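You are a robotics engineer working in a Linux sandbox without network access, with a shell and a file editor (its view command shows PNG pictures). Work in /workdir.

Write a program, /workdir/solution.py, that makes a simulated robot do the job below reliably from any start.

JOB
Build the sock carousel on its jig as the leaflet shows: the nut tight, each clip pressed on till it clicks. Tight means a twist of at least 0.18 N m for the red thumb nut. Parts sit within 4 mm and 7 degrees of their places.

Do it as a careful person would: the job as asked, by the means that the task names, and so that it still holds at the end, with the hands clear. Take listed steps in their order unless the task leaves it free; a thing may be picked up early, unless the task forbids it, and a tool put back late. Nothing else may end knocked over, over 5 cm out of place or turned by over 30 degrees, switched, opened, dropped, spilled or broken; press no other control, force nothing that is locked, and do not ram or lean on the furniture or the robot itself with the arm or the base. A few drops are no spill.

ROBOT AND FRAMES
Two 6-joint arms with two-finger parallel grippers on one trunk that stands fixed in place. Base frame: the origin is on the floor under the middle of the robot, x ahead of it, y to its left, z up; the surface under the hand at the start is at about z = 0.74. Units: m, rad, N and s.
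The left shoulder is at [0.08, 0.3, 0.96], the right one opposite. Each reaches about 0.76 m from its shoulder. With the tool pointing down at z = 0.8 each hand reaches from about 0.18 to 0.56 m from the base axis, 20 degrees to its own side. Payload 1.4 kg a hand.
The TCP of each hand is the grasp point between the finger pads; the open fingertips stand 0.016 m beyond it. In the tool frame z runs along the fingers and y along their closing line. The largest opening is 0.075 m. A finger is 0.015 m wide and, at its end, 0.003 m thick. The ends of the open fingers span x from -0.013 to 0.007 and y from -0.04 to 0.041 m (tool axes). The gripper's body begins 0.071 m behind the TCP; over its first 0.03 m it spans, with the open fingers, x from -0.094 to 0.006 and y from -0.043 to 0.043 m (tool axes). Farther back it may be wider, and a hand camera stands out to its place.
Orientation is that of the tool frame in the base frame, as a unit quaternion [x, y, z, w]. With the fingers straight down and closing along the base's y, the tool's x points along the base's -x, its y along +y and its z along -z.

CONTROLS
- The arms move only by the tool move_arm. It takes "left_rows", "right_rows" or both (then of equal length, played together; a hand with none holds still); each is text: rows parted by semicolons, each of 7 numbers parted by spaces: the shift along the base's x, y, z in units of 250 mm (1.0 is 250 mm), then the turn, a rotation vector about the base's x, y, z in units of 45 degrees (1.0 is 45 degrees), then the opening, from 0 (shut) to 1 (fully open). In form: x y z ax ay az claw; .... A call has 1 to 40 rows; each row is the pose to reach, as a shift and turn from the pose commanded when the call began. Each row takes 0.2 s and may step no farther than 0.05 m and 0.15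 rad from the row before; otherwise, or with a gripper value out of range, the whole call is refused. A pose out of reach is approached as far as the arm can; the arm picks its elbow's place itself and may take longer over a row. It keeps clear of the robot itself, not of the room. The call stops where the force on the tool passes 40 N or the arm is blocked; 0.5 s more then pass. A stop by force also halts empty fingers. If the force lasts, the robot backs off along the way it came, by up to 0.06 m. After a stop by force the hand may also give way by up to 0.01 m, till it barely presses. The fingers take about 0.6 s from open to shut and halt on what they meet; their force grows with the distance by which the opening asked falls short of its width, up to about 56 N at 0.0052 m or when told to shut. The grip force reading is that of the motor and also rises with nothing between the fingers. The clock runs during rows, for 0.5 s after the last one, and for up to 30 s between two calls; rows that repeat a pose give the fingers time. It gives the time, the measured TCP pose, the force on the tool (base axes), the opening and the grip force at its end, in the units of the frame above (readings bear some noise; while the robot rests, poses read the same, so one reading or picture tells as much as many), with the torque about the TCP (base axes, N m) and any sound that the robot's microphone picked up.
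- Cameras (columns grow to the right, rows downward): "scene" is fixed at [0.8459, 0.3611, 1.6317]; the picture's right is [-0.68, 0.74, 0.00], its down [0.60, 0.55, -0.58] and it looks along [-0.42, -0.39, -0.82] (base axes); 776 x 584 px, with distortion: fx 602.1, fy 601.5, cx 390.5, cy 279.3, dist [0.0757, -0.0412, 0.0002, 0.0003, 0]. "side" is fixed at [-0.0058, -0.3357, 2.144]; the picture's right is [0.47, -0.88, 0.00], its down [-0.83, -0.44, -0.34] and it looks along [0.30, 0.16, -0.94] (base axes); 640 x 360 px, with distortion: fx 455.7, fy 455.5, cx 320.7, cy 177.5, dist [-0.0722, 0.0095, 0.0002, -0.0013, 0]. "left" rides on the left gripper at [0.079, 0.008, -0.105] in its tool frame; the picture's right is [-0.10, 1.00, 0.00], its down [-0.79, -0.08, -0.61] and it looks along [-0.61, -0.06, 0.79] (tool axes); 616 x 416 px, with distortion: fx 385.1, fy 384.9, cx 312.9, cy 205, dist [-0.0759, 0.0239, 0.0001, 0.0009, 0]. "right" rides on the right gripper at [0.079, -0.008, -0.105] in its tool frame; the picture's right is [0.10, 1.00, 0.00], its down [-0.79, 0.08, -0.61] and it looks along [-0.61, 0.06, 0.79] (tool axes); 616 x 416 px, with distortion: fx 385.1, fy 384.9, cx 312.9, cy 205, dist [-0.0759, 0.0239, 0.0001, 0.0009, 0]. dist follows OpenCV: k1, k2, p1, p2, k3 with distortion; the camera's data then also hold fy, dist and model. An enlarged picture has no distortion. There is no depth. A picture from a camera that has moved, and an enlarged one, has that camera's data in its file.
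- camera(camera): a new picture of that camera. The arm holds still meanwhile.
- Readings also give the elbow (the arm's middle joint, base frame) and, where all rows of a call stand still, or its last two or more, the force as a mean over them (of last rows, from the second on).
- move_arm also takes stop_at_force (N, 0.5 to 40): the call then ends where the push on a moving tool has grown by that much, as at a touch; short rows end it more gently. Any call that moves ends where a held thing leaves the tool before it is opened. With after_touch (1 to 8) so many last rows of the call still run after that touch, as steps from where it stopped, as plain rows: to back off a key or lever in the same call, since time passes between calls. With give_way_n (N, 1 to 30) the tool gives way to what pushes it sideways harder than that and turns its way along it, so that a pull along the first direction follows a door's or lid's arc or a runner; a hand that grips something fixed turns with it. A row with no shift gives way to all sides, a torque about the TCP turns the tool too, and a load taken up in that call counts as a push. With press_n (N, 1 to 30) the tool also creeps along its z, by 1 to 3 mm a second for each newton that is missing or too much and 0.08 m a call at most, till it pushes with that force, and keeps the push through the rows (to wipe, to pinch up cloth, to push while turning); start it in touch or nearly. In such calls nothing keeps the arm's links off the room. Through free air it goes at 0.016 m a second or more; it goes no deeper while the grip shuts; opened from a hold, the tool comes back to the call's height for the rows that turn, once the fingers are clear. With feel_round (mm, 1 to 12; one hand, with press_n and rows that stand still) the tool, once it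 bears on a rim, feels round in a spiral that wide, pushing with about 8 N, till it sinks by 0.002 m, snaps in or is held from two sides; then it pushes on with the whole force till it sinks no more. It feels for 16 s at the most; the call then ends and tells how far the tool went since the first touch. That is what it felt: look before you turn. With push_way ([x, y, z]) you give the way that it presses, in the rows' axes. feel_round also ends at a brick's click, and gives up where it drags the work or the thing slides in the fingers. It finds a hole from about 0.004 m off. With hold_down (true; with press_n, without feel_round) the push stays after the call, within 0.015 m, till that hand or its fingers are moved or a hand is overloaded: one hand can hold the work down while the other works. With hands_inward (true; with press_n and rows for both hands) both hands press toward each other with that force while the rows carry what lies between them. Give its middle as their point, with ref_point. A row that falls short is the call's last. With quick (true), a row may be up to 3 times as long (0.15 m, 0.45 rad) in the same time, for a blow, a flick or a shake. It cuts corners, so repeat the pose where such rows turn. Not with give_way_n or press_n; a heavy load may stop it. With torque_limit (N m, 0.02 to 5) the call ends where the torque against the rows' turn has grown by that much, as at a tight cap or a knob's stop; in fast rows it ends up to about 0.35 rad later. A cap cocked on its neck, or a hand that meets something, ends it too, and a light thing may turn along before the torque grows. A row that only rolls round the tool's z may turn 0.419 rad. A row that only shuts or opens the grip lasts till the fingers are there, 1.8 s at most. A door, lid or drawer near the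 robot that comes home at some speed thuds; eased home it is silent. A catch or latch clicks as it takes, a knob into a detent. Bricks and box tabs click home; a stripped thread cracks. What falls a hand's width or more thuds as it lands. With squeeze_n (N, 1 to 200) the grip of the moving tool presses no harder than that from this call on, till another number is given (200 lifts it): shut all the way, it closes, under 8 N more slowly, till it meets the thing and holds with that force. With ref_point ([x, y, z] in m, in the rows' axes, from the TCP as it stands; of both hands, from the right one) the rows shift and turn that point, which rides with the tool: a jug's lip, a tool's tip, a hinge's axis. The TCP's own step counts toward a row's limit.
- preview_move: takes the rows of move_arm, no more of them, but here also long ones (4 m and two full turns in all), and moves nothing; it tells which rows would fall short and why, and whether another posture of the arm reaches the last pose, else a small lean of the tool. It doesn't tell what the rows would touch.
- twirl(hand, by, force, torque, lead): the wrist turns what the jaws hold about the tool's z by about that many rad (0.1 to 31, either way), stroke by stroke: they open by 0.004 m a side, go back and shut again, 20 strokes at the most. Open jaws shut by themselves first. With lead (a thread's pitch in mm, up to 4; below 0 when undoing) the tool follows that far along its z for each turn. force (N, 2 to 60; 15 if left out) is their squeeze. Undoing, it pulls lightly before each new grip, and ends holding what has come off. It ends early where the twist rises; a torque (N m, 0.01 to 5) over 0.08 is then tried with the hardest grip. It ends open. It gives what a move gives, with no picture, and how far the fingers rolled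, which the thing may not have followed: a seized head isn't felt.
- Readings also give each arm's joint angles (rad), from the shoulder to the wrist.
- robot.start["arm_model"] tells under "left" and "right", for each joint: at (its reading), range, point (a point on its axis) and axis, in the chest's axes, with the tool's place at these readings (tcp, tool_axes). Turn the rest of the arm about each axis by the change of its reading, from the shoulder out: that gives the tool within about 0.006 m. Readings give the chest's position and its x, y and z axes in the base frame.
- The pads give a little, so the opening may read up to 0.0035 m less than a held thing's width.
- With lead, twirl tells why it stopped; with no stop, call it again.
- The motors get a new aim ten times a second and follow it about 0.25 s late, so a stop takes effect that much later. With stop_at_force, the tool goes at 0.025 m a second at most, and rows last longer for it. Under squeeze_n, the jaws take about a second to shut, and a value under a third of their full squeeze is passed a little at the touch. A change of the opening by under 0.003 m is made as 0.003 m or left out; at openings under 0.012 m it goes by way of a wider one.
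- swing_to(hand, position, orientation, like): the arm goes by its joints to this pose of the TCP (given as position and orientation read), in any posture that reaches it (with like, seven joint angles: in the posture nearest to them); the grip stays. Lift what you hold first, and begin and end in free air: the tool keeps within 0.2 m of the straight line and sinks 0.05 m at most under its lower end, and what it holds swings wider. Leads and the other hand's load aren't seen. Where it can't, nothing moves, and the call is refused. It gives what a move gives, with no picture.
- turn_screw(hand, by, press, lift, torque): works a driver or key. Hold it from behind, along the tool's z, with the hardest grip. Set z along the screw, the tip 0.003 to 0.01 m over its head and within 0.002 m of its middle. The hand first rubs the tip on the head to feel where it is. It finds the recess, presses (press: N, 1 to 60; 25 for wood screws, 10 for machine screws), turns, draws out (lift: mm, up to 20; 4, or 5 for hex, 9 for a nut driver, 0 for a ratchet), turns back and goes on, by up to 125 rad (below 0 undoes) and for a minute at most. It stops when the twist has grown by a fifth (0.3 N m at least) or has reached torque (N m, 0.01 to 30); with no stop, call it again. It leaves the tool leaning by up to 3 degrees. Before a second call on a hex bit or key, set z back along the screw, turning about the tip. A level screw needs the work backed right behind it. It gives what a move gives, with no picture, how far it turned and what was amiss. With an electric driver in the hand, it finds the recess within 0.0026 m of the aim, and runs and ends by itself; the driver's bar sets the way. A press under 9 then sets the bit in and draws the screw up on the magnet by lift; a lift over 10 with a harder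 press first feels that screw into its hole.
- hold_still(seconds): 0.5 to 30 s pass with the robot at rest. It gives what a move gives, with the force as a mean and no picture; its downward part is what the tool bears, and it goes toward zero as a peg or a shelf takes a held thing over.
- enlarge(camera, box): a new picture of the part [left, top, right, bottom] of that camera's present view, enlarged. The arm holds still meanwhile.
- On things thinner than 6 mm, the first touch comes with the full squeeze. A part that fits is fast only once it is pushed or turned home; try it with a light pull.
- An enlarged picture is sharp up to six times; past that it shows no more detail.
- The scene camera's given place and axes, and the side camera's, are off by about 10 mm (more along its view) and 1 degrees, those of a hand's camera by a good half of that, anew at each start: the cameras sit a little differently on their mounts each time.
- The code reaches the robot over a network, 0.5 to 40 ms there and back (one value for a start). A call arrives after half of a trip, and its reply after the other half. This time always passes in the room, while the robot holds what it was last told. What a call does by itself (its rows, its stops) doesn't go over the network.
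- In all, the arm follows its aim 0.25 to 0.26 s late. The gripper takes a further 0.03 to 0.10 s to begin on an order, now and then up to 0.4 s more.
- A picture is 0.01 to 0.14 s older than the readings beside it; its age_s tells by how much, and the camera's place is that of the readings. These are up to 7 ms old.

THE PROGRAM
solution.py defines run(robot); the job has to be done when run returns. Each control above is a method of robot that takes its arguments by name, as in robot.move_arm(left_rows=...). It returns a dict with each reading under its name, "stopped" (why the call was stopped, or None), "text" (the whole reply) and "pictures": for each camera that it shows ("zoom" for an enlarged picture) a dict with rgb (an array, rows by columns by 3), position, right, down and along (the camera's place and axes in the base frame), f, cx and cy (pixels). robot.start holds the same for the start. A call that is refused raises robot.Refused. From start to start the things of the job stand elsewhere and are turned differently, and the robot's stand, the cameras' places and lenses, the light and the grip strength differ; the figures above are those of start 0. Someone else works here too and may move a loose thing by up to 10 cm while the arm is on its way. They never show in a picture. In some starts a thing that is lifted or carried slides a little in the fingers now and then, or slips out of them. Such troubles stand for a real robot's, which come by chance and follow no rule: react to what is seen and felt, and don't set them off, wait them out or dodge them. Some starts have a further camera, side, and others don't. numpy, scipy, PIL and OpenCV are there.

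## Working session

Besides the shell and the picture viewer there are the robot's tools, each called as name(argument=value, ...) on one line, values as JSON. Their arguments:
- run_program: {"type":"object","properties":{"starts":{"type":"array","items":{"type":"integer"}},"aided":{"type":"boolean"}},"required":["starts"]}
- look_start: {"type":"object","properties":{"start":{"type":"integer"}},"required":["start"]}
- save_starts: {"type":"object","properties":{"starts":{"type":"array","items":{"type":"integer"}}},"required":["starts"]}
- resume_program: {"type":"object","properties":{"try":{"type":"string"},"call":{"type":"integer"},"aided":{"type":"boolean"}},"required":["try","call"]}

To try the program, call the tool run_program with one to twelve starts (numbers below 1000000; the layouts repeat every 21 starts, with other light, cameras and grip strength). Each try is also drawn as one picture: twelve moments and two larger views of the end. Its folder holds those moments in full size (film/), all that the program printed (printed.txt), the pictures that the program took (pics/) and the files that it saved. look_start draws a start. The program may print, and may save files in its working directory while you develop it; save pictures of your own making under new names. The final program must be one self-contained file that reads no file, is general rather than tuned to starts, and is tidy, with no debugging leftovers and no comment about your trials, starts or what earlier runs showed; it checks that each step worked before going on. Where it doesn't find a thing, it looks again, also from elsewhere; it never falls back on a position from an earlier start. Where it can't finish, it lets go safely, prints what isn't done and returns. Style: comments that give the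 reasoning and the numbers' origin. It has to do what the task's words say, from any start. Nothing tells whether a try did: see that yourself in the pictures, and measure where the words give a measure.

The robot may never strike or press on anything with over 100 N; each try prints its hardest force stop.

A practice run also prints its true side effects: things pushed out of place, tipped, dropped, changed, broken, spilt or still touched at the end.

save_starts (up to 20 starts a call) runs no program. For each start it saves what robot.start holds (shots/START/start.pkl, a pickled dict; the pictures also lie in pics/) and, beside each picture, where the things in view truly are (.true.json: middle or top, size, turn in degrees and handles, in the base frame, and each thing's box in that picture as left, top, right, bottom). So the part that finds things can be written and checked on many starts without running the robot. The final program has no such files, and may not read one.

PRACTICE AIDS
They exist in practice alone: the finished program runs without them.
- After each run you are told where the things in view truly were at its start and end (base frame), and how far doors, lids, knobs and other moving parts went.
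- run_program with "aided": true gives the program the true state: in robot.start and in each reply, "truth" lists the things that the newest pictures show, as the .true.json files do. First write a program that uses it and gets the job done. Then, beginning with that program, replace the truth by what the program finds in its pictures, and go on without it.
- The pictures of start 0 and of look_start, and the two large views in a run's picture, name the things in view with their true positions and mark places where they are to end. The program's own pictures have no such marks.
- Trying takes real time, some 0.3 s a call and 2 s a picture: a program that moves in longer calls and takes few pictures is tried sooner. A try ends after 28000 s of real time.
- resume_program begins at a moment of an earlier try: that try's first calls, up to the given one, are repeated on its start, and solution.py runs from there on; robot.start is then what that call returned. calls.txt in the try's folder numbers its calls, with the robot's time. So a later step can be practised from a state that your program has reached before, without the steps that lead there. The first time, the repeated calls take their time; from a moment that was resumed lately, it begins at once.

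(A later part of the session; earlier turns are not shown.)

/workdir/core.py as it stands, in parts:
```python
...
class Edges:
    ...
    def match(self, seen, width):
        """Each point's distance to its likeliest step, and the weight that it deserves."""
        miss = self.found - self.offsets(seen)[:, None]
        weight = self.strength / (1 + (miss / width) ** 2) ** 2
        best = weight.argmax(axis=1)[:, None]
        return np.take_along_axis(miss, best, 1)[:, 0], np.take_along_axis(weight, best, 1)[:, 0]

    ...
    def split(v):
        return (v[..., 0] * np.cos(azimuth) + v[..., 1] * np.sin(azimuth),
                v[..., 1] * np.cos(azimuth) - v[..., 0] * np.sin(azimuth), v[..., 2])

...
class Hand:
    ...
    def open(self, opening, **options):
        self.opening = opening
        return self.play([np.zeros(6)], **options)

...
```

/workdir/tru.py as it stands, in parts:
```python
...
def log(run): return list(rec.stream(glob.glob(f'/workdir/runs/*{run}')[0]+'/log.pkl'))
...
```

```bash
cd /workdir && cat src/40_arm.py rec.py tru.py rel.py show.py
```

```text
# ---------------------------------------------------------------- the arms and their calibration

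SIDE = {"left": 1, "right": -1}
# Joint ranges, link lengths and offsets are those of robot.start["arm_model"].
LOW = np.array([-2.583, -1.536, 0.035, -1.536, 0.035, -2.059])
HIGH = np.array([3.019, 2.059, 3.054, 1.536, 3.107, 2.059])
UPRIGHT = np.array([0, 0, 1, 1, 1, 0]) * np.pi / 2
UPPER_ARM, FOREARM, FOREARM_KINK = 0.264, np.hypot(0.245, 0.06), np.arctan2(0.06, 0.245)
WRIST, TOOL_LENGTH, TOOL_OFFSET = 0.074, 0.1663, 0.044
DOWN = np.diag([-1.0, 1.0, -1.0])
# A hand's camera in its tool frame, as the pictures' data give it.
MOUNT = {"left": twist(np.array([78.75, 7.95, -105.1, -495.8, -547.0, 1602.3]) * MM),
         "right": twist(np.array([79.4, -8.1, -104.8, -534.2, -484.0, 1415.9]) * MM)}


def arm_base(hand):
    return np.array([0.06, 0.3 * SIDE[hand], 0.96])


def chain(hand, q):
    """The tool's pose, and a point on each joint's axis and that axis, at joint angles q."""
    s = SIDE[hand]
    out = np.array([np.cos(q[0]), -s * np.sin(q[0]), 0])
    side = np.array([-out[1], out[0], 0])

    def lean(angle):
        return np.sin(angle) * out + np.cos(angle) * Z

    pitch = q[1] + q[2] + q[3]
    ahead, wrist_axis = lean(pitch), lean(pitch - np.pi / 2)
    shoulder = arm_base(hand) + 0.02 * out
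    elbow = shoulder + UPPER_ARM * lean(q[1])
    knuckle = elbow + FOREARM * lean(q[1] + q[2] - FOREARM_KINK)
    wrist = knuckle + WRIST * ahead
    swing, roll = s * (q[4] - np.pi / 2), -s * q[5]
    z = np.cos(swing) * ahead + np.sin(swing) * side
    across = np.cos(swing) * side - np.sin(swing) * ahead
    x = -np.cos(roll) * wrist_axis + np.sin(roll) * across
    y = np.sin(roll) * wrist_axis + np.cos(roll) * across
    tool = pose(wrist + TOOL_LENGTH * z + TOOL_OFFSET * x, np.array([x, y, z]).T)
    return (tool, np.array([arm_base(hand), shoulder, elbow, knuckle, wrist, wrist]),
            np.array([-s * Z, side, side, side, s * wrist_axis, -s * z]))


def forward(hand, q):
    return chain(hand, q)[0]


def inverse(hand, tool):
    """The joint angles for a tool pose, or for many, elbow up; NaN where the arm is too short."""
    s = SIDE[hand]
    x, z = tool[..., :3, 0], tool[..., :3, 2]
    wrist = tool[..., :3, 3] - TOOL_LENGTH * z - TOOL_OFFSET * x - arm_base(hand)
    azimuth = np.arctan2(wrist[..., 1], wrist[..., 0])

    def split(v):
        return (v[..., 0] * np.cos(azimuth) + v[..., 1] * np.sin(azimuth),
                v[..., 1] * np.cos(azimuth) - v[..., 0] * np.sin(azimuth), v[..., 2])

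    (x_out, x_side, x_up), (z_out, z_side, z_up), (out, _, up) = split(x), split(z), split(wrist)
    pitch = np.arctan2(z_out, z_up) % (2 * np.pi)
    sin, cos = np.sin(pitch), np.cos(pitch)
    r, h = out - 0.02 - WRIST * sin, up - WRIST * cos
    d = np.hypot(r, h)
    d = np.where((d > 0.05) & (d < UPPER_ARM + FOREARM), d, np.nan)
    shoulder = np.arctan2(r, h) - np.arccos((UPPER_ARM ** 2 + d * d - FOREARM ** 2) / (2 * UPPER_ARM * d))
    elbow = np.arccos((d * d - UPPER_ARM ** 2 - FOREARM ** 2) / (2 * UPPER_ARM * FOREARM)) + FOREARM_KINK
    swing = np.arcsin(np.clip(z_side, -1, 1))
    roll = np.arctan2(np.cos(swing) * x_side - np.sin(swing) * (sin * x_out + cos * x_up), cos * x_out - sin * x_up)
    return np.stack([-s * azimuth, shoulder, elbow, pitch - shoulder - elbow, np.pi / 2 + s * swing, -s * roll], -1)


def jacobian(hand, q, point=None):
    """How a point that rides on the tool shifts, and the tool turns, for each joint."""
    tool, points, axes = chain(hand, q)
    return np.vstack([np.cross(axes, (tool[:3, 3] if point is None else point) - points).T, axes.T])


def gravity(hand, q):
    """The joints' torques from the arm's own weight, with masses guessed from its size."""
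    tool, points, axes = chain(hand, q)
    centres = np.array([points[0], *((points[1:4] + points[2:5]) / 2), points[5], apply(tool, [-0.044, 0, -0.09])])
    masses = np.triu(np.tile([0, 1.4, 1.0, 0.45, 0.4, 0.7], (6, 1)))
    lever = masses @ centres - masses.sum(axis=1)[:, None] * points
    return 9.81 * (lever[:, 0] * axes[:, 1] - lever[:, 1] * axes[:, 0])


def cross_matrix(v):
    return np.array([[0, -v[2], v[1]], [v[2], 0, -v[0]], [-v[1], v[0], 0]])


def moved_with(origin, point):
    """The nudge at point that goes with a nudge of a rigid body at origin."""
    m = np.eye(6)
    m[:3, 3:] = -cross_matrix(point - origin)
    return m


def both(rotation):
    return np.kron(np.eye(2), rotation[:3, :3])


class Calibration:
    """Where the arms, the cameras and the jig truly are, fitted to all pictures of the jig.

    An arm has three sets of unknowns: its joints' errors, the place of its base and the place
    of its camera. A joint's true angle is its reading plus five terms: an offset, a sag with the
    load, a slack that the load takes up, a slack that trails the last motion, and a scale error."""

    JOINT_MEAN = np.array([[0, 0, 0, 0, 0, 0], [0, 0.02, 0, 0.4, 0.2, 0], [0, 0, 0, 0, 0.1, 0],
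                           [-0.13, -0.02, 0, -0.02, -0.08, -0.25], [0, 0, 0, 0, 0, 0]]) * DEG
    JOINT_SPREAD = np.array([[0.5, 0.5, 0.5, 3.5, 2.5, 4], [0.01, 0.05, 0.1, 0.4, 0.4, 0.01],
                             [0.01, 0.01, 0.01, 0.1, 0.1, 0.01], [0.06, 0.03, 0.05, 0.05, 0.05, 0.15],
                             [0.2, 0.2, 0.2, 0.2, 0.2, 0.15]]) * DEG
    # What these terms leave unexplained in one posture, as joint angles.
    LEFT_OVER = np.array([0.06, 0.04, 0.04, 0.08, 0.08, 0.12]) * DEG
    SLOTS = {"left": slice(0, 42), "right": slice(42, 84), "scene": slice(84, 90), "side": slice(90, 96),
             "jig": slice(96, 102)}

    def __init__(self):
        # Measured against the level table, the arms' bases lean back by about 0.9 degrees.
        hand_mean = np.r_[self.JOINT_MEAN.ravel(), 0, 0, -5 * MM, 0, -0.9 * DEG, np.zeros(7)]
        hand_spread = np.r_[self.JOINT_SPREAD.ravel(), [20 * MM] * 3, np.array([0.12, 0.2, 0.6]) * DEG, [5 * MM] * 3, [0.6 * DEG] * 3]
        fixed_spread = [10 * MM, 10 * MM, 20 * MM] + [1 * DEG] * 3
        self.mean = np.r_[hand_mean, hand_mean, np.zeros(18)]
        # The jig stands level on the table; its place on it is open.
        spread = np.r_[hand_spread, hand_spread, fixed_spread, fixed_spread, 0.05, 0.05, 1e-5, 1e-5, 1e-5, 1.0]
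        self.prior = np.diag(spread ** -2)
        # The fingertips lie only some millimetres from their reading, though they lean by
        # degrees: in an ordinary posture, an arm's errors nearly cancel at the TCP.
        for hand, side in SIDE.items():
            usual = pose((0.4, 0.25 * side, 0.85), DOWN)
            rates, first = np.zeros((3, len(spread))), self.SLOTS[hand].start
            rates[:, first:first + 6] = jacobian(hand, inverse(hand, usual))[:3]
            rates[:, first + 30:first + 36] = moved_with(arm_base(hand), usual[:3, 3])[:3]
            self.prior += rates.T @ rates / (4 * MM) ** 2
        self.x = self.mean.copy()
        self.covariance = np.linalg.inv(self.prior)
        self.jig_guess = np.eye(4)
        self.sightings = []

    @property
    def jig(self):
        return nudge(self.jig_guess, self.x[self.SLOTS["jig"]])

    @staticmethod
    def terms(hand, q, trail):
        load = gravity(hand, q)
        return np.array([np.ones(6), load, np.tanh(load / 0.05), trail, q - UPRIGHT])

    def error(self, hand, terms):
        return (self.x[self.SLOTS[hand]][:30].reshape(5, 6) * terms).sum(axis=0)

    def base(self, hand):
        return nudge(pose(arm_base(hand)), self.x[self.SLOTS[hand]][30:36]) @ pose(-arm_base(hand))

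    def tool(self, hand, q, trail=np.zeros(6)):
        """The tool's true pose when the joints read q."""
        return self.base(hand) @ forward(hand, q + self.error(hand, self.terms(hand, q, trail)))

    def rough_joints(self, hand, tools):
        """What the joints read, but for sag and slack, when the tool truly has these poses."""
        return inverse(hand, inv(self.base(hand)) @ tools) - self.x[self.SLOTS[hand]][:6]

    def joints(self, hand, tool, trail=np.zeros(6)):
        """What the joints read when the tool truly has this pose."""
        rough = self.rough_joints(hand, tool)
        return rough + self.x[self.SLOTS[hand]][:6] - self.error(hand, self.terms(hand, rough, trail))

    def mount(self, camera):
        error = twist(self.x[self.SLOTS[camera]][-6:])
        return MOUNT[camera] @ error if camera in MOUNT else error

    def camera(self, view):
        hand = view.camera
        if hand in MOUNT:
            return self.base(hand) @ forward(hand, view.q + self.error(hand, view.terms)) @ self.mount(hand)
        return view.given @ self.mount(hand)

    def predict(self, view, thing):
        """The pose of the jig or of the camera's own hand in the camera's frame, how it changes
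        with the unknowns, and the covariance that the model leaves unexplained."""
        camera, jig = self.camera(view), self.jig
        rates, noise = np.zeros((6, len(self.x))), np.diag([0.2 * MM] * 3 + [0.05 * DEG] * 3) ** 2
        seen = inv(camera) @ jig if thing == "jig" else inv(self.mount(view.camera))
        slot = self.SLOTS[view.camera]
        rates[:, slot.stop - 6:slot.stop] = -moved_with(np.zeros(3), seen[:3, 3])
        if thing == "jig":
            rates[:, self.SLOTS["jig"]] = both(camera.T)
            if view.camera in MOUNT:
                joints = -both(camera.T) @ jacobian(view.camera, view.q, jig[:3, 3])
                rates[:, slot.start:slot.start + 30] = np.tile(joints, 5) * view.terms.ravel()
                rates[:, slot.start + 30:slot.start + 36] = -both(camera.T) @ moved_with(arm_base(view.camera), jig[:3, 3])
                noise += joints @ np.diag(self.LEFT_OVER ** 2) @ joints.T
        return seen, rates, noise

    def expect(self, view, thing):
        """That pose, and the covariance of its error."""
        seen, rates, noise = self.predict(view, thing)
        return seen, noise + rates @ self.covariance @ rates.T

    def add(self, view, thing, seen, covariance):
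        self.sightings.append((view.without_picture(), thing, seen, covariance))
        for _ in range(3 if len(self.sightings) < 20 else 1):
            info = self.prior.copy()
            pull = info @ (self.mean - self.x)
            for view, thing, seen, covariance in self.sightings:
                expected, rates, noise = self.predict(view, thing)
                miss = gap(expected, seen)
                weight = np.linalg.inv(covariance + noise)
                # A sighting that stays far from the rest is a wrong match: it counts for less.
                unsure = covariance + noise + rates @ self.covariance @ rates.T
                weight /= 1 + (miss @ np.linalg.solve(unsure, miss) / 25) ** 2
                info += rates.T @ weight @ rates
                pull += rates.T @ weight @ miss
            self.x += np.linalg.solve(info, pull)
        self.covariance = np.linalg.inv(info)
# dev only: records calls, lets a state be saved and resumed
import pickle,time,numpy as np,copy,cv2
class Rec:
    def __init__(s,robot,n=0): s.r=robot;s.n=n;s.start=robot.start;s.Refused=robot.Refused;s.t0=time.time();s.f=open('log.pkl','wb');s.note=None;s.time=0
    def __getattr__(s,name):
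        if name.startswith('__') or name in('r','n','log'): raise AttributeError(name)
        f=getattr(s.r,name)
        def g(**kw):
            out=f(**kw);s.n+=1;s.time=out.get('time',s.time)
            pickle.dump((s.n,name,kw,{k:v for k,v in out.items() if k!='pictures'}),s.f);s.f.flush()
            if s.note and (out.get('stopped') or out.get('heard')): s.note(s.n,'  !',out.get('stopped'),out.get('heard'))
            return out
        return g
def stream(path):
    with open(path,'rb') as f:
        while True:
            try: yield pickle.load(f)
            except (EOFError,pickle.UnpicklingError): return
def slim(v):
    v=copy.copy(v);v.tones=None;v.known_slopes={};return v
def save(cell,path):
    r=cell.robot;cell.robot=None
    for h in cell.hands.values(): h.robot=None;h.reply={k:v for k,v in h.reply.items() if k!='pictures'}
    pickle.dump((r.n,cell),open(path,'wb'));cell.robot=r
    for h in cell.hands.values(): h.robot=r
def relink(cell):
    import core
    for p in cell.parts: p.kind=next(k for k in core.KINDS if k.name==p.kind.name)
    for k,v in dict(last_laid=None,shunned=[],attempt=None,surveyed=True).items(): cell.__dict__.setdefault(k,v)
    return cell
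def load(path,robot):
    n,cell=pickle.load(open(path,'rb'));r=Rec(robot,n);cell.robot=r
    for h in cell.hands.values(): h.robot=r;h.note(robot.start)
    return relink(cell)
def state(path): return relink(pickle.load(open(path,'rb'))[1])
from dev import *
import rec,glob,sys
def log(run): return list(rec.stream(glob.glob(f'/workdir/runs/*{run}')[0]+'/log.pkl'))
def tr(run):
    d={}
    for l in open(glob.glob(f'/workdir/runs/*{run}')[0]+'/trace.txt'):
        w=l.split()
        if w and w[0].isdigit(): d.setdefault(int(w[0]),[]).append(l.strip())
    return d
from tru import *
def state(truth):
    A=np.array([[*t['centre'][:2],t['yaw']*DEG] for t in truth[:5]])
    P=A[:,:2]-.0535*np.c_[np.cos(A[:,2]),np.sin(A[:,2])];c=P.mean(0);ang=np.arctan2(*(P-c).T[::-1])
    d=wrap(ang-A[:,2]);rel=wrap(A[:,2]-A[0,2],72*DEG);rel-=rel.mean()
    return np.r_[-d.mean()/DEG+rel/DEG, wrap((A[0,2]-rel[0]+d.mean()),72*DEG)/DEG,np.linalg.norm(P-c,axis=1).mean()/MM]
if __name__=='__main__':
  for s in sys.argv[1:]:
    L=log(s);T=tr(s);f=lambda w:next((n for n in sorted(T) for l in T[n] if w in l),None)
    a,b,c=f('step clamp'),f('step thumb'),f('step yellow')
    if not c: continue
    m=lambda i,j:np.mean([state(x[3]['truth']) for x in L[i:j]],0).round(1)
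    hub=[state(x[3]['truth'])[5] for x in L[c:]]
    print(s,'before',m(a,b),'\n      after',m(c,c+250),'end',m(-150,None)[:5],'hub range',np.percentile(hub,[1,99]).round(1))
# python show.py RUN sel [cols] [width] [raw]; sel: comma list of call numbers, ranges a-b, or tags (tag@a-b)
from dev import *
import sys,rec,glob
def path(run): return glob.glob(f'/workdir/runs/*{run}')[0] if not run.startswith('/') else run
def load(run): return rec.stream(path(run)+'/views.pkl')
def match(s,n,tag):
    if '@' in s: t,r=s.split('@');return t==tag and match(r,n,tag)
    if not s[0].isdigit(): return s==tag
    a,*b=map(int,s.split('-'));return a<=n<=(b[0] if b else a)
if __name__=='__main__':
    a=sys.argv;ims=[];lab=[]
    for n,tag,v,P,G in load(a[1]):
        if any(match(s,n,tag) for s in a[2].split(',')):
            ims.append(v.rgb if 'raw' in a else draw(v,[(NAMED[k],inv(v.pose)@p) for k,p in P if (inv(v.pose)@p)[2,3]>.02]));lab.append(f'{n} {tag}')
    cols=int(a[3]) if len(a)>3 else 4
    grid(ims[:30],'/workdir/v/a.png',min(cols,len(ims)),int(a[4]) if len(a)>4 else 460,lab)
```

```bash
cd /workdir && grep -n "TROUBLE\|plan\|pin \|take" runs/027_start24/trace.txt | head -60 | cut -c1-200
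```

```text
16:79 plan arm True 0.003 left [-6.  0.  0.] [21.5 -0.  17.6] 0.03 [529.4 484.3 749.5] [469.2  69.9 820. ]
18:84 pin [78. 68.] 1.0 1.0 [527.9 482.4 751.2] -0.458
19:88 take [ 0.5  0.2  0.1  0.5 -0.2  0.1] 0.013 51.1 [ 0.8 -0.2  1. ]
35:108 plan arm True 0.003 left [6. 0. 0.] [23.5 -0.  17.4] 0.03 [428.4 446.5 749.7] [445.9  37.5 820. ]
37:112 pin [72. 47.] 1.0 0.991 [427.6 445.7 751.8] -0.217
38:115 take [ 0.4 -0.7  0.9 -3.6  1.2 -4.8] 0.013 51.3 [0.3 0.8 1.2]
46:128 plan arm True 0.603 left [-6.  0.  0.] [22.5 -0.  17.6] 0.03 [351.2 240.  749.1] [445.8  62.2 820. ]
48:132 pin [89. 71.] 0.667 1.0 [351.8 239.3 750.6] -0.08
49:135 take [ 0.7  0.8  1.1 -2.2  4.3 -4.6] 0.013 51.1 [-1.1  0.   0.7]
57:146 plan arm False 2.152 left [ -6.  15. -24.] [65.5  0.  17.6] 0.034 [627.8  99.4 749.9] [326.5 360.  740. ]
59:149 pin [72. 46.] 1.0 1.0 [628.4  96.3 744.2] -0.476
60:156 take [-2.8  0.6 -5.   4.7 10.3 -0.5] 0.0 38.8 [-0.1  0.1  0.9]
61:158 TROUBLE the fingers didn't close on the arm
63:158 plan arm False 0.666 left [12.  0.  0.] [52.7 -2.2 28.8] 0.021 [317.5  40.7 749.7] [326.5 480.  740. ]
65:162 pin [82. 52.] 0.317 0.963 [320.7  41.6 749.1] -0.677
66:166 take [-1.5  2.4 -1.9  2.8  1.3 -1.3] 0.004 50.8 [-1.5 -0.1  1. ]
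69:174 plan arm True 0.053 left [-18.   0.   0.] [19.4  0.  18.2] 0.03 [380. 480. 750.] [469.4  30.  820. ]
71:177 pin [80. 49.] 1.0 1.0 [377.  482.9 752.4] -1.195
72:180 take [ 0.1 -0.9 -0.6  1.   0.6 -4.4] 0.013 51.2 [-1.4 -0.7  0.9]
91:205 pin [80. 51.] 1.0 1.0 [641.7  81.9 745.7] -0.777
92:205 TROUBLE no arm can be reached
95:208 pin [82. 55.] 1.0 0.968 [641.5  85.9 749.5] 0.078
96:208 TROUBLE no arm can be reached
98:208 plan arm False 2.789 left [ -6.  15. -24.] [65.5 -0.  17.6] 0.03 [641.5  85.9 749.5] [540.  306.5 740. ]
100:212 pin [55. 50.] 0.333 1.0 [642.4  86.5 748.1] 0.274
101:217 take [-1.9 -0.  -0.7  3.4  6.8 -0.3] 0.0 38.9 [-2.6  1.   1.5]
102:219 TROUBLE the fingers didn't close on the arm
104:219 plan arm False 3.686 left [ -6.  30. -24.] [84.5 -0.  17.6] 0.033 [642.4  86.5 748.1] [406.5 440.  740. ]
106:222 pin [70. 76.] 0.55 1.0 [648.   72.1 747.8] -0.119
108:225 pin [71. 48.] 1.0 0.972 [651.6  75.5 748.5] 0.226
109:225 TROUBLE no arm can be reached
111:225 plan arm False 3.303 left [ 18.  45. -24.] [88.6  0.  17.6] 0.046 [651.6  75.5 748.5] [246.5 520.  740. ]
113:228 pin [71. 57.] 0.817 1.0 [651.   75.  747.5] -0.193
114:233 take [-1.1  0.2 -1.3  1.3  5.5  3.9] 0.0 39.0 [1.6 0.3 2.2]
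115:235 TROUBLE the fingers didn't close on the arm
118:238 pin [80. 45.] 1.0 1.0 [670.7  65.  745.6] -0.452
119:238 TROUBLE no arm can be reached
122:242 pin [74. 48.] 1.0 1.0 [670.3  63.7 746.1] 0.098
123:242 TROUBLE no arm can be reached
126:246 pin [76. 49.] 1.0 1.0 [668.8  64.6 746.3] -0.523
127:246 TROUBLE no arm can be reached
130:249 pin [83. 50.] 1.0 0.994 [669.1  64.3 746.6] -0.507
131:249 TROUBLE no arm can be reached
134:252 pin [75. 55.] 1.0 1.0 [669.5  65.4 747.3] -0.759
135:252 TROUBLE no arm can be reached
144:    plan = self.fetch(ARM, self.choose_arm)
```

```bash
cd /workdir && cat src/55_room.py | sed -n 1,90p
```

```text
# ---------------------------------------------------------------- keeping clear

def hand_balls(hand, opening):
    """Balls (x, y, z, radius) that cover a gripper and its camera, in the tool's frame."""
    return hand_balls_mm(hand, round(opening / MM))


@functools.lru_cache(maxsize=None)
def hand_balls_mm(hand, opening):
    points, opening = [], opening * MM
    for k, piece in enumerate(fingers(opening)):
        # Close together at the fingertips, which work beside thin pegs.
        step = (3, 5, 8, 12, 12)[k % 5] * MM
        for along in np.linspace(0, 1, int((piece[0, 2] - piece[4, 2]) / step) + 2)[:-1]:
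            ring = piece[:4] + along * (piece[4:] - piece[:4])
            for front, back in (ring[[0, 2]], ring[[1, 3]]):
                points += list(np.linspace(front, back, int((front[0] - back[0]) / step) + 2))
    half = opening / 2 / MM + 15
    balls = [(x, y, -62, 12) for x in (-4, -24, -44, -64, -85) for y in (-half, 0, half)]
    balls += [(x, y, -80, 11) for x in (-4, -24, -44, -64, -85) for y in (-37, -18, 0, 18, 37)]
    balls += [(-44, 0, z, 32) for z in (-105, -130)] + [(-85, 0, z, 24) for z in (-105, -125)]
    balls += [(85, 8 * SIDE[hand], -112, 19)] + [(x, 8 * SIDE[hand], -130 + x / 5, 8) for x in range(-10, 70, 13)]
    return np.vstack([np.c_[points, np.zeros(len(points))], np.array(balls) * MM])


def arm_balls(hand, q):
    """Balls that cover an arm from its elbow to its wrist, for a posture or many."""
    out = np.stack([np.cos(q[..., 0]), -SIDE[hand] * np.sin(q[..., 0]), 0 * q[..., 0]], -1)

    def lean(angle):
        return np.sin(angle)[..., None] * out + np.cos(angle)[..., None] * Z

    pitch = q[..., 1:4].sum(axis=-1)
    elbow = arm_base(hand) + 0.02 * out + UPPER_ARM * lean(q[..., 1])
    knuckle = elbow + FOREARM * lean(q[..., 1] + q[..., 2] - FOREARM_KINK)
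    wrist = knuckle + WRIST * lean(pitch)
    centres = [elbow + (knuckle - elbow) * k / 5 for k in range(6)] + [wrist, wrist + 0.04 * lean(pitch - np.pi / 2)]
    centres = np.stack(centres, -2)
    return np.concatenate([centres, np.full(centres.shape[:-1] + (1,), 0.04)], -1)


def carried(tools, balls):
    """Balls of the tool's frame in the room, for a pose or many."""
    centres = balls[..., :3] @ np.swapaxes(tools[..., :3, :3], -1, -2) + tools[..., None, :3, 3]
    return np.concatenate([centres, np.broadcast_to(balls[..., 3:], centres.shape[:-1] + (1,))], -1)


def clearance(balls, solids, enough=0.04):
    """The least distance from each cloud of balls to the solids, up to enough."""
    centres, radii = balls[..., :3], balls[..., 3]
    least = np.full(balls.shape[:-2], enough)
    low, high = (centres - radii[..., None]).min(axis=-2), (centres + radii[..., None]).max(axis=-2)
    for solid in solids:
        reach = np.abs(solid.place[:3, :3]) @ solid.half + enough
        near = np.all((low < solid.place[:3, 3] + reach) & (high > solid.place[:3, 3] - reach), axis=-1)
        if near.any():
            least[near] = np.minimum(least[near], (solid.distance(centres[near]) - radii[near]).min(axis=-1))
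    return least


def own_room(hand, q, balls):
    """The distance from balls that a hand carries to its own arm's base and upper arm."""
    shoulder, elbow = arm_base(hand), arm_balls(hand, q)[..., :1, :3]
    centres, radii, upper = balls[..., :3] - shoulder, balls[..., 3], elbow - shoulder
    along = np.clip((centres * upper).sum(axis=-1, keepdims=True) / (upper * upper).sum(axis=-1, keepdims=True), 0, 1)
    to_base = solid_post(65, -80, 60).distance(centres)
    return (np.minimum(np.linalg.norm(centres - along * upper, axis=-1) - 0.05, to_base) - radii).min(axis=-1)


TABLE_SOLID = solid_box(-2000, 2000, -2000, 2000, 0, TABLE / MM)


def strain(q):
    """How awkward postures are: near 0 for easy ones, and infinite within 3 degrees of a joint's
    end or with the elbow all but straight."""
    low = np.where(np.arange(6) == 2, FOREARM_KINK + 0.15, LOW)
    room = np.nan_to_num(np.minimum(q - low, HIGH - q))
    cost = (np.maximum(1 - room / [0.3, 0.3, 0.6, 0.25, 0.5, 0.3], 0) ** 2).sum(axis=-1)
    return np.where(room.min(axis=-1) > 0.05, cost, np.inf)
```

```bash
cd /workdir && cat > q1.py <<'E'
from tru import *
L=log('027_start24')
print(L[0][3]['truth'][0])
prev=None
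for n,name,kw,out in L[140:240]:
    A=[t for t in out['truth'][:5] if t['centre'][0]>0.6]
    s=(A[0]['centre'],A[0].get('yaw'),A[0].get('tilt')) if A else None
    if name=='move_arm' and (146<=n<=158 or 210<n<219 or 228<n<235):
        print(n,np.round(out['left_position'],4),out['left_grip_width'],out['left_wrist_force'],s,len(kw.get('left_rows','').split(';')))
E
python q1.py; python show.py 027_start24 149,205,212,222 4 460
```

```text
{'name': 'carousel arm', 'centre': [0.353, 0.239, 0.75], 'size': [0.124, 0.014, 0.02], 'yaw': 179.0, 'tilt': 0, 'foot_top_z': [0.74, 0.76]}
147 [0.589 0.243 0.949] 0.0 [5.1, 0.8, 0.7] ([0.63, 0.099, 0.75], 32.0, 0) 8
150 [0.616 0.123 0.815] 0.0341 [-8.9, 1.6, -0.2] ([0.63, 0.099, 0.75], 32.0, 0) 19
151 [0.619 0.119 0.799] 0.0341 [-4.6, 1.1, 0.3] ([0.63, 0.099, 0.75], 32.0, 0) 2
152 [0.627 0.109 0.771] 0.0341 [-5.2, 1.0, 0.1] ([0.63, 0.099, 0.75], 32.0, 0) 2
153 [0.636 0.104 0.764] 0.0341 [-11.1, 3.8, 1.7] ([0.63, 0.099, 0.75], 32.0, 0) 2
154 [0.637 0.104 0.765] 0.0341 [8.4, 0.3, 1.4] ([0.63, 0.099, 0.75], 32.0, 0) 1
155 [0.637 0.105 0.764] 0.0341 [2.3, 0.4, 5.0] ([0.63, 0.099, 0.75], 32.0, 0) 1
156 [0.641 0.103 0.768] 0.0 [-0.1, 0.1, 0.9] ([0.642, 0.085, 0.75], 40.0, 0) 1
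157 [0.642 0.101 0.764] 0.0338 [-2.2, 1.9, 4.0] ([0.642, 0.085, 0.75], 39.0, 0) 1
158 [0.611 0.116 0.773] 0.0341 [8.3, -2.3, -1.7] ([0.642, 0.085, 0.75], 39.0, 0) 2
213 [0.641 0.101 0.776] 0.0301 [-9.0, 2.0, 1.6] ([0.642, 0.085, 0.75], 39.0, 0) 1
214 [0.649 0.099 0.765] 0.0301 [-8.7, 2.9, 1.9] ([0.642, 0.085, 0.75], 39.0, 0) 2
215 [0.648 0.096 0.764] 0.0301 [2.5, 0.3, 1.6] ([0.642, 0.085, 0.75], 39.0, 0) 1
216 [0.648 0.096 0.763] 0.0301 [0.9, 0.2, 2.3] ([0.642, 0.085, 0.75], 39.0, 0) 1
217 [0.651 0.093 0.767] 0.0 [-2.6, 1.0, 1.5] ([0.652, 0.074, 0.75], 44.0, 0) 1
218 [0.649 0.094 0.763] 0.0301 [-1.9, 0.2, 2.3] ([0.652, 0.074, 0.75], 44.0, 0) 1
229 [0.659 0.102 0.775] 0.0462 [-6.6, 0.7, 1.1] ([0.652, 0.074, 0.75], 44.0, 0) 2
230 [0.665 0.098 0.768] 0.0462 [-3.4, 1.0, 0.0] ([0.652, 0.074, 0.75], 44.0, 0) 2
231 [0.666 0.097 0.768] 0.0462 [-2.6, 1.4, 0.1] ([0.652, 0.074, 0.75], 44.0, 0) 1
232 [0.669 0.096 0.767] 0.0462 [-5.1, 1.2, 2.6] ([0.652, 0.074, 0.75], 44.0, 0) 1
233 [0.673 0.095 0.768] 0.0 [1.6, 0.3, 2.2] ([0.667, 0.064, 0.75], 55.0, 0) 1
234 [0.676 0.095 0.768] 0.0462 [-1.7, 0.3, 0.8] ([0.67, 0.064, 0.75], 54.0, 0) 1
```

View /workdir/v/a.png

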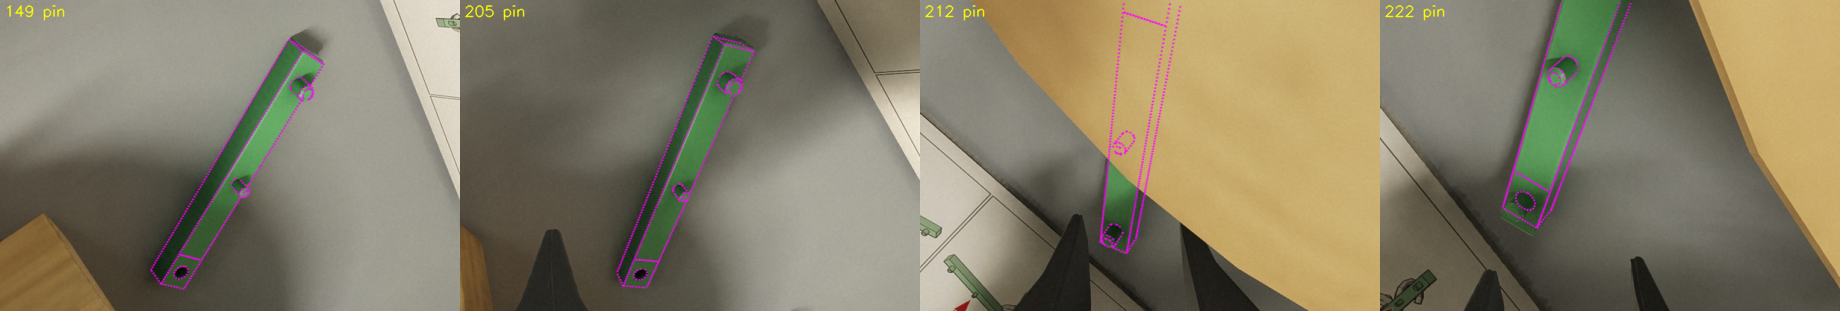

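```bash
cd /workdir && cat > q2.py <<'E'
import glob,re
for f in sorted(glob.glob('runs/02[67]_*/trace.txt')):
    L=open(f).read().split('\n')
    for i,l in enumerate(L):
        m=re.match(r'(\d+) plan (.*?) (True|False) (\S+) (left|right) \[(.*?)\] \[(.*?)\] (\S+) \[(.*?)\]',l)
        if m:
            a=[float(x) for x in m[6].split()]
            if abs(a[1])>1 or abs(a[2])>1:
                nxt=[]
                for x in L[i+1:i+12]:
                    if ' plan ' in x: break
                    if ' take ' in x or 'TROUBLE' in x: nxt.append(x[:90])
                print(f[5:17],m[1],m[2],m[4],m[5],a,m[9],nxt)
E
python q2.py; for s in 21 28 29 30 25 26; do echo == $s; grep -n "TROUBLE\| ! " runs/027_start$s/trace.txt | grep -v snap | grep -v "torque" | head -8 | cut -c1-160; done
```

```text
027_start21/ 264 arm 1.773 left [30.0, 0.0, -8.0] 607.9  38.6 748.9 ['273 take [-3.9  0.9 -8.5  7.6 28.7 -0.8] 0.013 56.0 [ 5.5 -0.6  1.8]']
027_start22/ 183 arm 0.963 left [12.0, 15.0, -8.0] 240.9 396.7 749.5 []
027_start22/ 186 arm 0.92 left [18.0, 15.0, 0.0] 239.3 396.2 749.9 ['193 take [ 1.3 -0.3 -0.5  1.3 -2.3  0.9] 0.013 60.2 [-0.5  0.1  1.6]']
027_start22/ 531 yellow clip 0.708 left [-30.0, 15.0, 8.0] 649.8 156.  758.5 ['538 take [ 1.2  2.3  0.1  3.5 -2.4  5.4] 0.012 60.0 [ 3.4 -0.6  0.9]']
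027_start22/ 591 yellow clip 2.072 right [-48.0, -45.0, 0.0] 676.9   1.8 745.8 ['599 take [-1.1  0.2  0.1  2.1  3.6  0.9] 0.0 46.4 [ 4.7  3.  -1.1]', "601 TROUBLE the fingers didn't close on the yellow clip"]
027_start22/ 601 yellow clip 1.717 right [-48.0, -15.0, -16.0] 667.4   1.  746.2 ['609 take [-1.1 -0.2 -0.8 -1.  -1.3 -2.2] 0.011 60.3 [1.  0.5 1.2]']
027_start22/ 785 blue clip 2.535 left [-6.0, 15.0, -24.0] 631.4 371.  745.3 ['793 take [-1.4 -0.9 -1.3 -2.5  4.2 -2.2] 0.014 59.9 [-2.1 -0.9  1.7]']
027_start22/ 1157 blue clip 4.21 left [-48.0, 30.0, 24.0] 756.9 178.6 746.8 ['1165 take [-0.1  0.3 -0.7  0.7 -0.8 -5.1] 0.015 60.1 [-6.8  0.1  2.9]']
027_start23/ 333 yellow clip 0.321 right [-18.0, 15.0, 0.0] 506.8 -65.2 745.8 ['340 take [-1.4 -0.3  0.2  0.6  3.1 -2.4] 0.011 58.7 [0.5 0.4 0.3]']
027_start23/ 466 yellow clip 1.038 right [30.0, 30.0, -16.0] 178.7 -95.2 745.9 ['473 take [-0.5  0.1 -0.6  3.5  4.   4.5] 0.011 59.2 [-0.3 -0.7  3.7]']
027_start23/ 1220 blue clip 1.514 right [24.0, 15.0, 16.0]  176.1 -332.7  747.5 []
027_start23/ 1224 blue clip 0.911 right [24.0, 0.0, 16.0]  174.7 -334.6  747.7 ['1232 take [-0.7 -0.1 -1.9  1.   5.2  3.4] 0.014 58.6 [2.6 1.9 6.1]']
027_start24/ 146 arm 2.152 left [-6.0, 15.0, -24.0] 627.8  99.4 749.9 ['156 take [-2.8  0.6 -5.   4.7 10.3 -0.5] 0.0 38.8 [-0.1  0.1  0.9]', "158 TROUBLE the fingers didn't close on the arm"]
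027_start24/ 208 arm 2.789 left [-6.0, 15.0, -24.0] 641.5  85.9 749.5 ['217 take [-1.9 -0.  -0.7  3.4  6.8 -0.3] 0.0 38.9 [-2.6  1.   1.5]', "219 TROUBLE the fingers didn't close on the arm"]
027_start24/ 219 arm 3.686 left [-6.0, 30.0, -24.0] 642.4  86.5 748.1 ['225 TROUBLE no arm can be reached']
027_start24/ 225 arm 3.303 left [18.0, 45.0, -24.0] 651.6  75.5 748.5 ['233 take [-1.1  0.2 -1.3  1.3  5.5  3.9] 0.0 39.0 [1.6 0.3 2.2]', "235 TROUBLE the fingers didn't close on the arm", '238 TROUBLE no arm can be reached']
027_start25/ 149 arm 1.615 left [6.0, 15.0, -8.0] 605.9 345.1 749.4 ['156 take [  4.3   0.2  -1.8   6.2 -17.4   5.3] 0.013 56.1 [-7.5 -1.6  2.7]', '158 TROUBLE the arm was stopped: stopped in row 11 (left hand): the arm was blocked; the c']
027_start25/ 680 blue clip 0.683 left [24.0, -30.0, 8.0] 291.5 284.7 746.5 ['686 take [ 0.8  0.6  1.  -4.2 -4.5 -4.4] 0.014 55.9 [3.1 2.2 0.4]']
027_start25/ 783 blue clip 0.256 left [0.0, 0.0, 8.0] 352.9  54.6 759.  []
027_start26/ 383 yellow clip 0.708 right [24.0, 0.0, 16.0] 574.4 -23.1 745.9 ['391 take [-0.4  0.1  0.4 -1.5  6.4 -2.2] 0.011 54.0 [-1.8  0.1  1.2]']
027_start26/ 952 blue clip 0.68 left [-12.0, -15.0, -8.0] 348.2  72.2 827.6 []
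027_start26/ 956 blue clip 2.484 right [6.0, 30.0, 24.0] 179.5 -45.4 748.1 []
027_start27/ 315 thumb nut 1.242 left [-12.0, 0.0, -10.7] 502.5  30.2 829.  []
027_start27/ 318 thumb nut 2.223 right [-42.0, 0.0, 16.0] 484.3 -18.8 828.6 []
027_start27/ 324 thumb nut 1.774 right [-18.0, 0.0, 16.0] 489.5 -15.  828.2 []
027_start27/ 327 thumb nut 1.95 left [18.0, 0.0, -16.0] 480.9  24.9 828.2 []
027_start27/ 332 thumb nut 2.064 left [-36.0, 0.0, -16.0] 483.4 -21.2 828.2 []
027_start27/ 474 thumb nut 2.08 right [-18.0, 0.0, 16.0] 468.2 -15.4 829.  []
027_start27/ 480 thumb nut 2.366 left [-36.0, 0.0, -16.0] 486.3 -20.9 828.1 ["482 TROUBLE a thumb nut couldn't be fetched"]
027_start27/ 490 thumb nut 1.579 left [6.0, 0.0, -16.0] 473.9  23.8 828.2 []
027_start27/ 493 thumb nut 1.605 right [-18.0, 0.0, 16.0] 486.6  -2.1 828.5 ['501 TROUBLE no thumb nut can be reached']
027_start27/ 506 thumb nut 3.299 left [-36.0, 0.0, -16.0] 487.7 -19.1 828.6 []
027_start27/ 529 thumb nut 1.367 left [-18.0, 0.0, -10.7] 482.2   3.  834.4 ['541 TROUBLE no thumb nut can be reached']
027_start27/ 543 thumb nut 2.589 right [-12.0, 0.0, 16.0] 489.6  -3.7 827.8 []
027_start27/ 545 thumb nut 1.607 left [12.0, 0.0, -16.0] 473.9  21.3 828.  ['554 TROUBLE no thumb nut can be reached', '556 TROUBLE no thumb nut can be reached']
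027_start27/ 570 thumb nut 1.96 left [-30.0, 0.0, -16.0] 487.9  12.9 828.1 []
027_start27/ 575 thumb nut 1.872 left [-30.0, 0.0, -16.0] 491.3  -4.5 828.9 []
027_start27/ 579 thumb nut 1.605 right [-18.0, 0.0, 16.0] 496.5 -17.7 828.  ['587 TROUBLE no thumb nut can be reached']
027_start27/ 590 thumb nut 1.599 left [-12.0, 0.0, -16.0] 492.3  16.6 828.1 []
027_start28/ 350 arm 2.416 left [-42.0, 15.0, -8.0] 620.9 -55.1 750.6 ['357 take [-0.   0.5 -0.7 -2.6 -0.4 -0.5] 0.013 53.6 [-2.6  1.3 -0.3]']
027_start29/ 243 arm 1.855 left [-48.0, 15.0, 0.0] 603.5 -74.9 748.9 ['251 take [-0.9  1.1  0.7  1.3  4.2  0. ] 0.013 51.4 [ 1.1 -0.9 -0.5]']
027_start29/ 469 yellow clip 1.094 right [30.0, 30.0, -8.0] 287.3 -78.1 746.1 ['476 take [-0.5  0.2 -1.6 -2.4  1.  -2.7] 0.011 51.4 [-1.2 -0.7  2. ]']
027_start29/ 675 blue clip 0.128 right [18.0, -15.0, 0.0]  589.  -239.6  747.3 ['683 take [-0.6 -1.4 -0.7 -0.6  3.3 -0.2] 0.014 51.0 [-1.3  0.   1.1]']
027_start30/ 549 yellow clip 0.095 right [0.0, 15.0, 0.0] 228.4  17.9 745.5 ['557 take [ 0.2 -0.8  0.9 -1.1  2.8  8.3] 0.012 58.9 [ 0.7  0.8 -1.2]']
027_start30/ 817 blue clip 0.822 left [18.0, 15.0, 0.0]  362.2 -148.7  748.7 ['825 take [ 0.2  1.4  0.1 -0.9  2.2 -0.9] 0.014 58.9 [-0.1 -1.3  1.1]']
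027_start30/ 920 blue clip 0.872 left [-12.0, 15.0, -8.0]  248.6 -119.2  747.9 ['927 take [ 0.6 -0.6  1.5 -1.6 -2.5  0.4] 0.014 59.2 [-0.1  2.   0.7]']
027_start31/ 229 thumb nut 0.78 left [-6.0, 0.0, 16.0] 409.1 -27.8 828.2 []
027_start31/ 280 thumb nut 0.699 right [0.0, 0.0, 16.0] 411.1 -27.2 828.3 []
027_start31/ 283 thumb nut 0.702 right [6.0, 0.0, 16.0] 421.2 -19.2 828.4 ['290 take [-0.6 -0.5 -0.5  1.1 -1.1 -6.3] 0.0 30.9 [-0.2 -0.8  3.1]', "292 TROUBLE the fingers didn't close on the thumb nut"]
027_start31/ 292 thumb nut 0.73 right [-12.0, 0.0, -16.0] 422.3 -18.5 828.2 []
027_start31/ 385 thumb nut 0.39 left [-18.0, 0.0, -10.7] 373.5  -4.9 827.8 ['394 take [ 0.3  0.8 -0.7  6.  -2.7  4.4] 0.015 59.6 [-0.7  0.9  3. ]', "396 TROUBLE the fingers didn't close on the thumb nut"]
027_start31/ 396 thumb nut 0.356 right [-6.0, 0.0, -10.7] 370.2 -10.9 828.  ['405 take [0.2 0.2 0.9 3.5 2.  1.3] 0.015 59.8 [1.7 3.7 1.2]', "407 TROUBLE the fingers didn't close on the thumb nut"]
== 21
68:153 TROUBLE the arm doesn't go on
== 28
94:166 TROUBLE the arm doesn't go on
96:167   ! stopped in row 1 (left hand): the force on the tool changed by as much as was asked; the commanded pose now lies on the row's line, as far along as t
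156:242 TROUBLE the arm doesn't go on
264:419   ! stopped in row 10 (left hand): the held thing left the tool; the commanded pose is now the measured one thud
265:419 TROUBLE the thumb nut slipped out of the fingers
273:434 TROUBLE the fingers didn't close on the thumb nut
279:443 TROUBLE the fingers didn't close on the thumb nut
299:477 TROUBLE the fingers didn't close on the thumb nut
== 29
90:161 TROUBLE the arm doesn't go on
92:162   ! stopped in row 3 (right hand): the force on the tool changed by as much as was asked; the commanded pose now lies on the row's line, as far along as 
406:738   ! stopped in row 4 (right hand): the held thing left the tool; the commanded pose is now the measured one thud
407:738 TROUBLE the blue clip slipped out of the fingers
== 30
44:126 TROUBLE a arm couldn't be fetched
147:279 TROUBLE a arm couldn't be fetched
212:376 TROUBLE the left arm can't reach a pose
615:1080 TROUBLE the blue clip doesn't go on
674:1153 TROUBLE the blue clip doesn't go on
== 25
66:158   ! stopped in row 11 (left hand): the arm was blocked; the commanded pose is now the measured one None
67:158 TROUBLE the arm was stopped: stopped in row 11 (left hand): the arm was blocked; the commanded pose is now the measured one
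279:540 TROUBLE the yellow clip doesn't go on
== 26
199:447   ! stopped in row 2 (right hand): the force on the tool passed its limit at 40 N (the readings are from after the stop); the commanded pose is now the 
200:447 TROUBLE the arm was stopped: stopped in row 2 (right hand): the force on the tool passed its limit at 40 N (the readings are from after the stop); the c
469:867 TROUBLE the blue clip doesn't go on
528:940 TROUBLE the blue clip doesn't go on
558:986 TROUBLE a blue clip couldn't be fetched
646:1115 TROUBLE a blue clip doesn't click
672:1152 TROUBLE a blue clip doesn't click
```

```bash
cd /workdir && sed -n 22,70p runs/027_start21/trace.txt | cut -c1-170 | awk '!/ tap / || NR%4==0'; echo; sed -n 44,96p runs/027_start28/trace.txt | cut -c1-170| awk '!/ tap / || NR%4==0'
```

```text
95 plan arm True 0.742 left [-24.   0.   0.] [25.6 -0.  18.2] 0.03 [434.4 198.1 750.3] [448.  -86.6 820. ]
98 seen [5, 1, 1, 5, 5]
99 pin [79. 79.] 0.633 1.0 [430.4 200.4 749. ] -0.094
103 take [-0.2 -0.6 -1.6 -0.2 -2.4  6. ] 0.013 56.4 [0.1 0.4 1.3]
108 held 0.46 0.54 [-1.2  0.1 -0.4 -0.4 -0.2  0.2] 12.9 0.005
108 target 0.54 449 [ 0.5  1.2 -0.5] [0. 0.]
110 tap [-1.   0.8] [ 1.4 -3.5] 0.566 4.1
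114 tap [-0.8  0.8] [-1.8  0.2] 0.851 2.7
118 tap [0.2 0.2] [1.  0.2] 0.923 3.8
124 held 0.5 0.5 [-0.   0.   0.1 -0.1  0.  -0.2] 12.9 -0.048
124 target 0.56 455 [-0.2 -0.1 -0.1] [0. 0.]
128 tap [-0.5  0.5] [ 1.3 -1.2] 0.478 3.7
132 tap [-1.   0.8] [-1.6  1.3] 0.33 4.0
136 tap [0.  0.5] [-0.5  0.1] 1.031 3.0
140 held 0.45 0.45 [-0.   0.   0.1 -0.   0.  -0.1] 12.9 -0.1
140 target 0.57 501 [0.9 0.4 0.6] [0. 0.]
142 tap [0. 0.] [ 1.5 -2.3] -0.258 3.0
146 tap [0. 0.] [-0.1  0. ] -0.79 2.7
150 tap [ 0.5 -0.2] [0.7 0.3] -0.135 2.3
153 TROUBLE the arm doesn't go on
153 step arm sim 232 wall 408 cpu 21
156 held 0.64 0.64 [-0.4 -0.5 -0.2  2.3 -0.3 -1. ] 12.9 0.1

112 more [-0.9  2.1] -0.975 3.3
116 held 0.69 0.69 [ 0.3 -0.1  0.2  0.5  0.4 -0.1] 12.9 -0.1
116 target 0.35 506 [-0.5 -0.2  0.1] [0. 0.]
117 tap [0. 0.] [ 2.4 -2. ] 2.354 0.9
118 more [ 2.7 -3. ] 1.726 1.6
121 more [-0.4 -1.8] 0.788 3.3
124 more [-0.5 -2.3] 1.189 1.9
125 tap [0.  0.2] [-2.1 -0.9] 1.058 2.0
127 more [-1.2 -1.4] 1.181 2.6
129 more [ 0.1 -0.6] 0.85 2.2
131 more [-1.  -0.4] 1.078 2.2
133 more [1.5 0.2] -1.805 2.1
134 more [ 1.6 -0. ] -2.275 4.5
136 more [0.4 1.2] -2.551 1.8
137 tap [0.5 0. ] [1.5 0.8] -0.884 0.0
138 more [1.3 0.9] -2.617 1.9
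142 held 0.72 0.72 [ 0.  -0.1  0.   0.3  0.1  0.4] 12.9 -0.1
142 target 0.34 507 [ 0.  -0.5  0.1] [0. 0.]
143 tap [0. 0.] [ 0.7 -0.8] 2.261 2.2
145 more [ 1.3 -2.3] 1.827 2.0
147 more [ 0.  -2.9] 0.979 3.6
149 more [-3.1 -1.8] 1.082 3.0
151 more [-0.8 -1.9] 1.143 2.0
153 more [-0.5 -2. ] 1.529 0.5
155 more [-0.7 -1.5] 1.787 1.8
157 more [-0.3 -0.9] 0.76 2.0
159 tap [0.2 0.5] [0.5 0.4] 1.873 0.3
160 more [0.4 0.8] -1.969 2.5
161 more [0.6 0.5] -2.119 3.8
163 more [0.5 1. ] -1.702 1.6
165 more [-0.5  1.9] -2.59 1.3
166 TROUBLE the arm doesn't go on
166 step arm sim 234 wall 439 cpu 20
167   ! stopped in row 1 (left hand): the force on the tool changed by as much as was asked; the commanded pose now lies on the row's line, as far along as the tool got N
```

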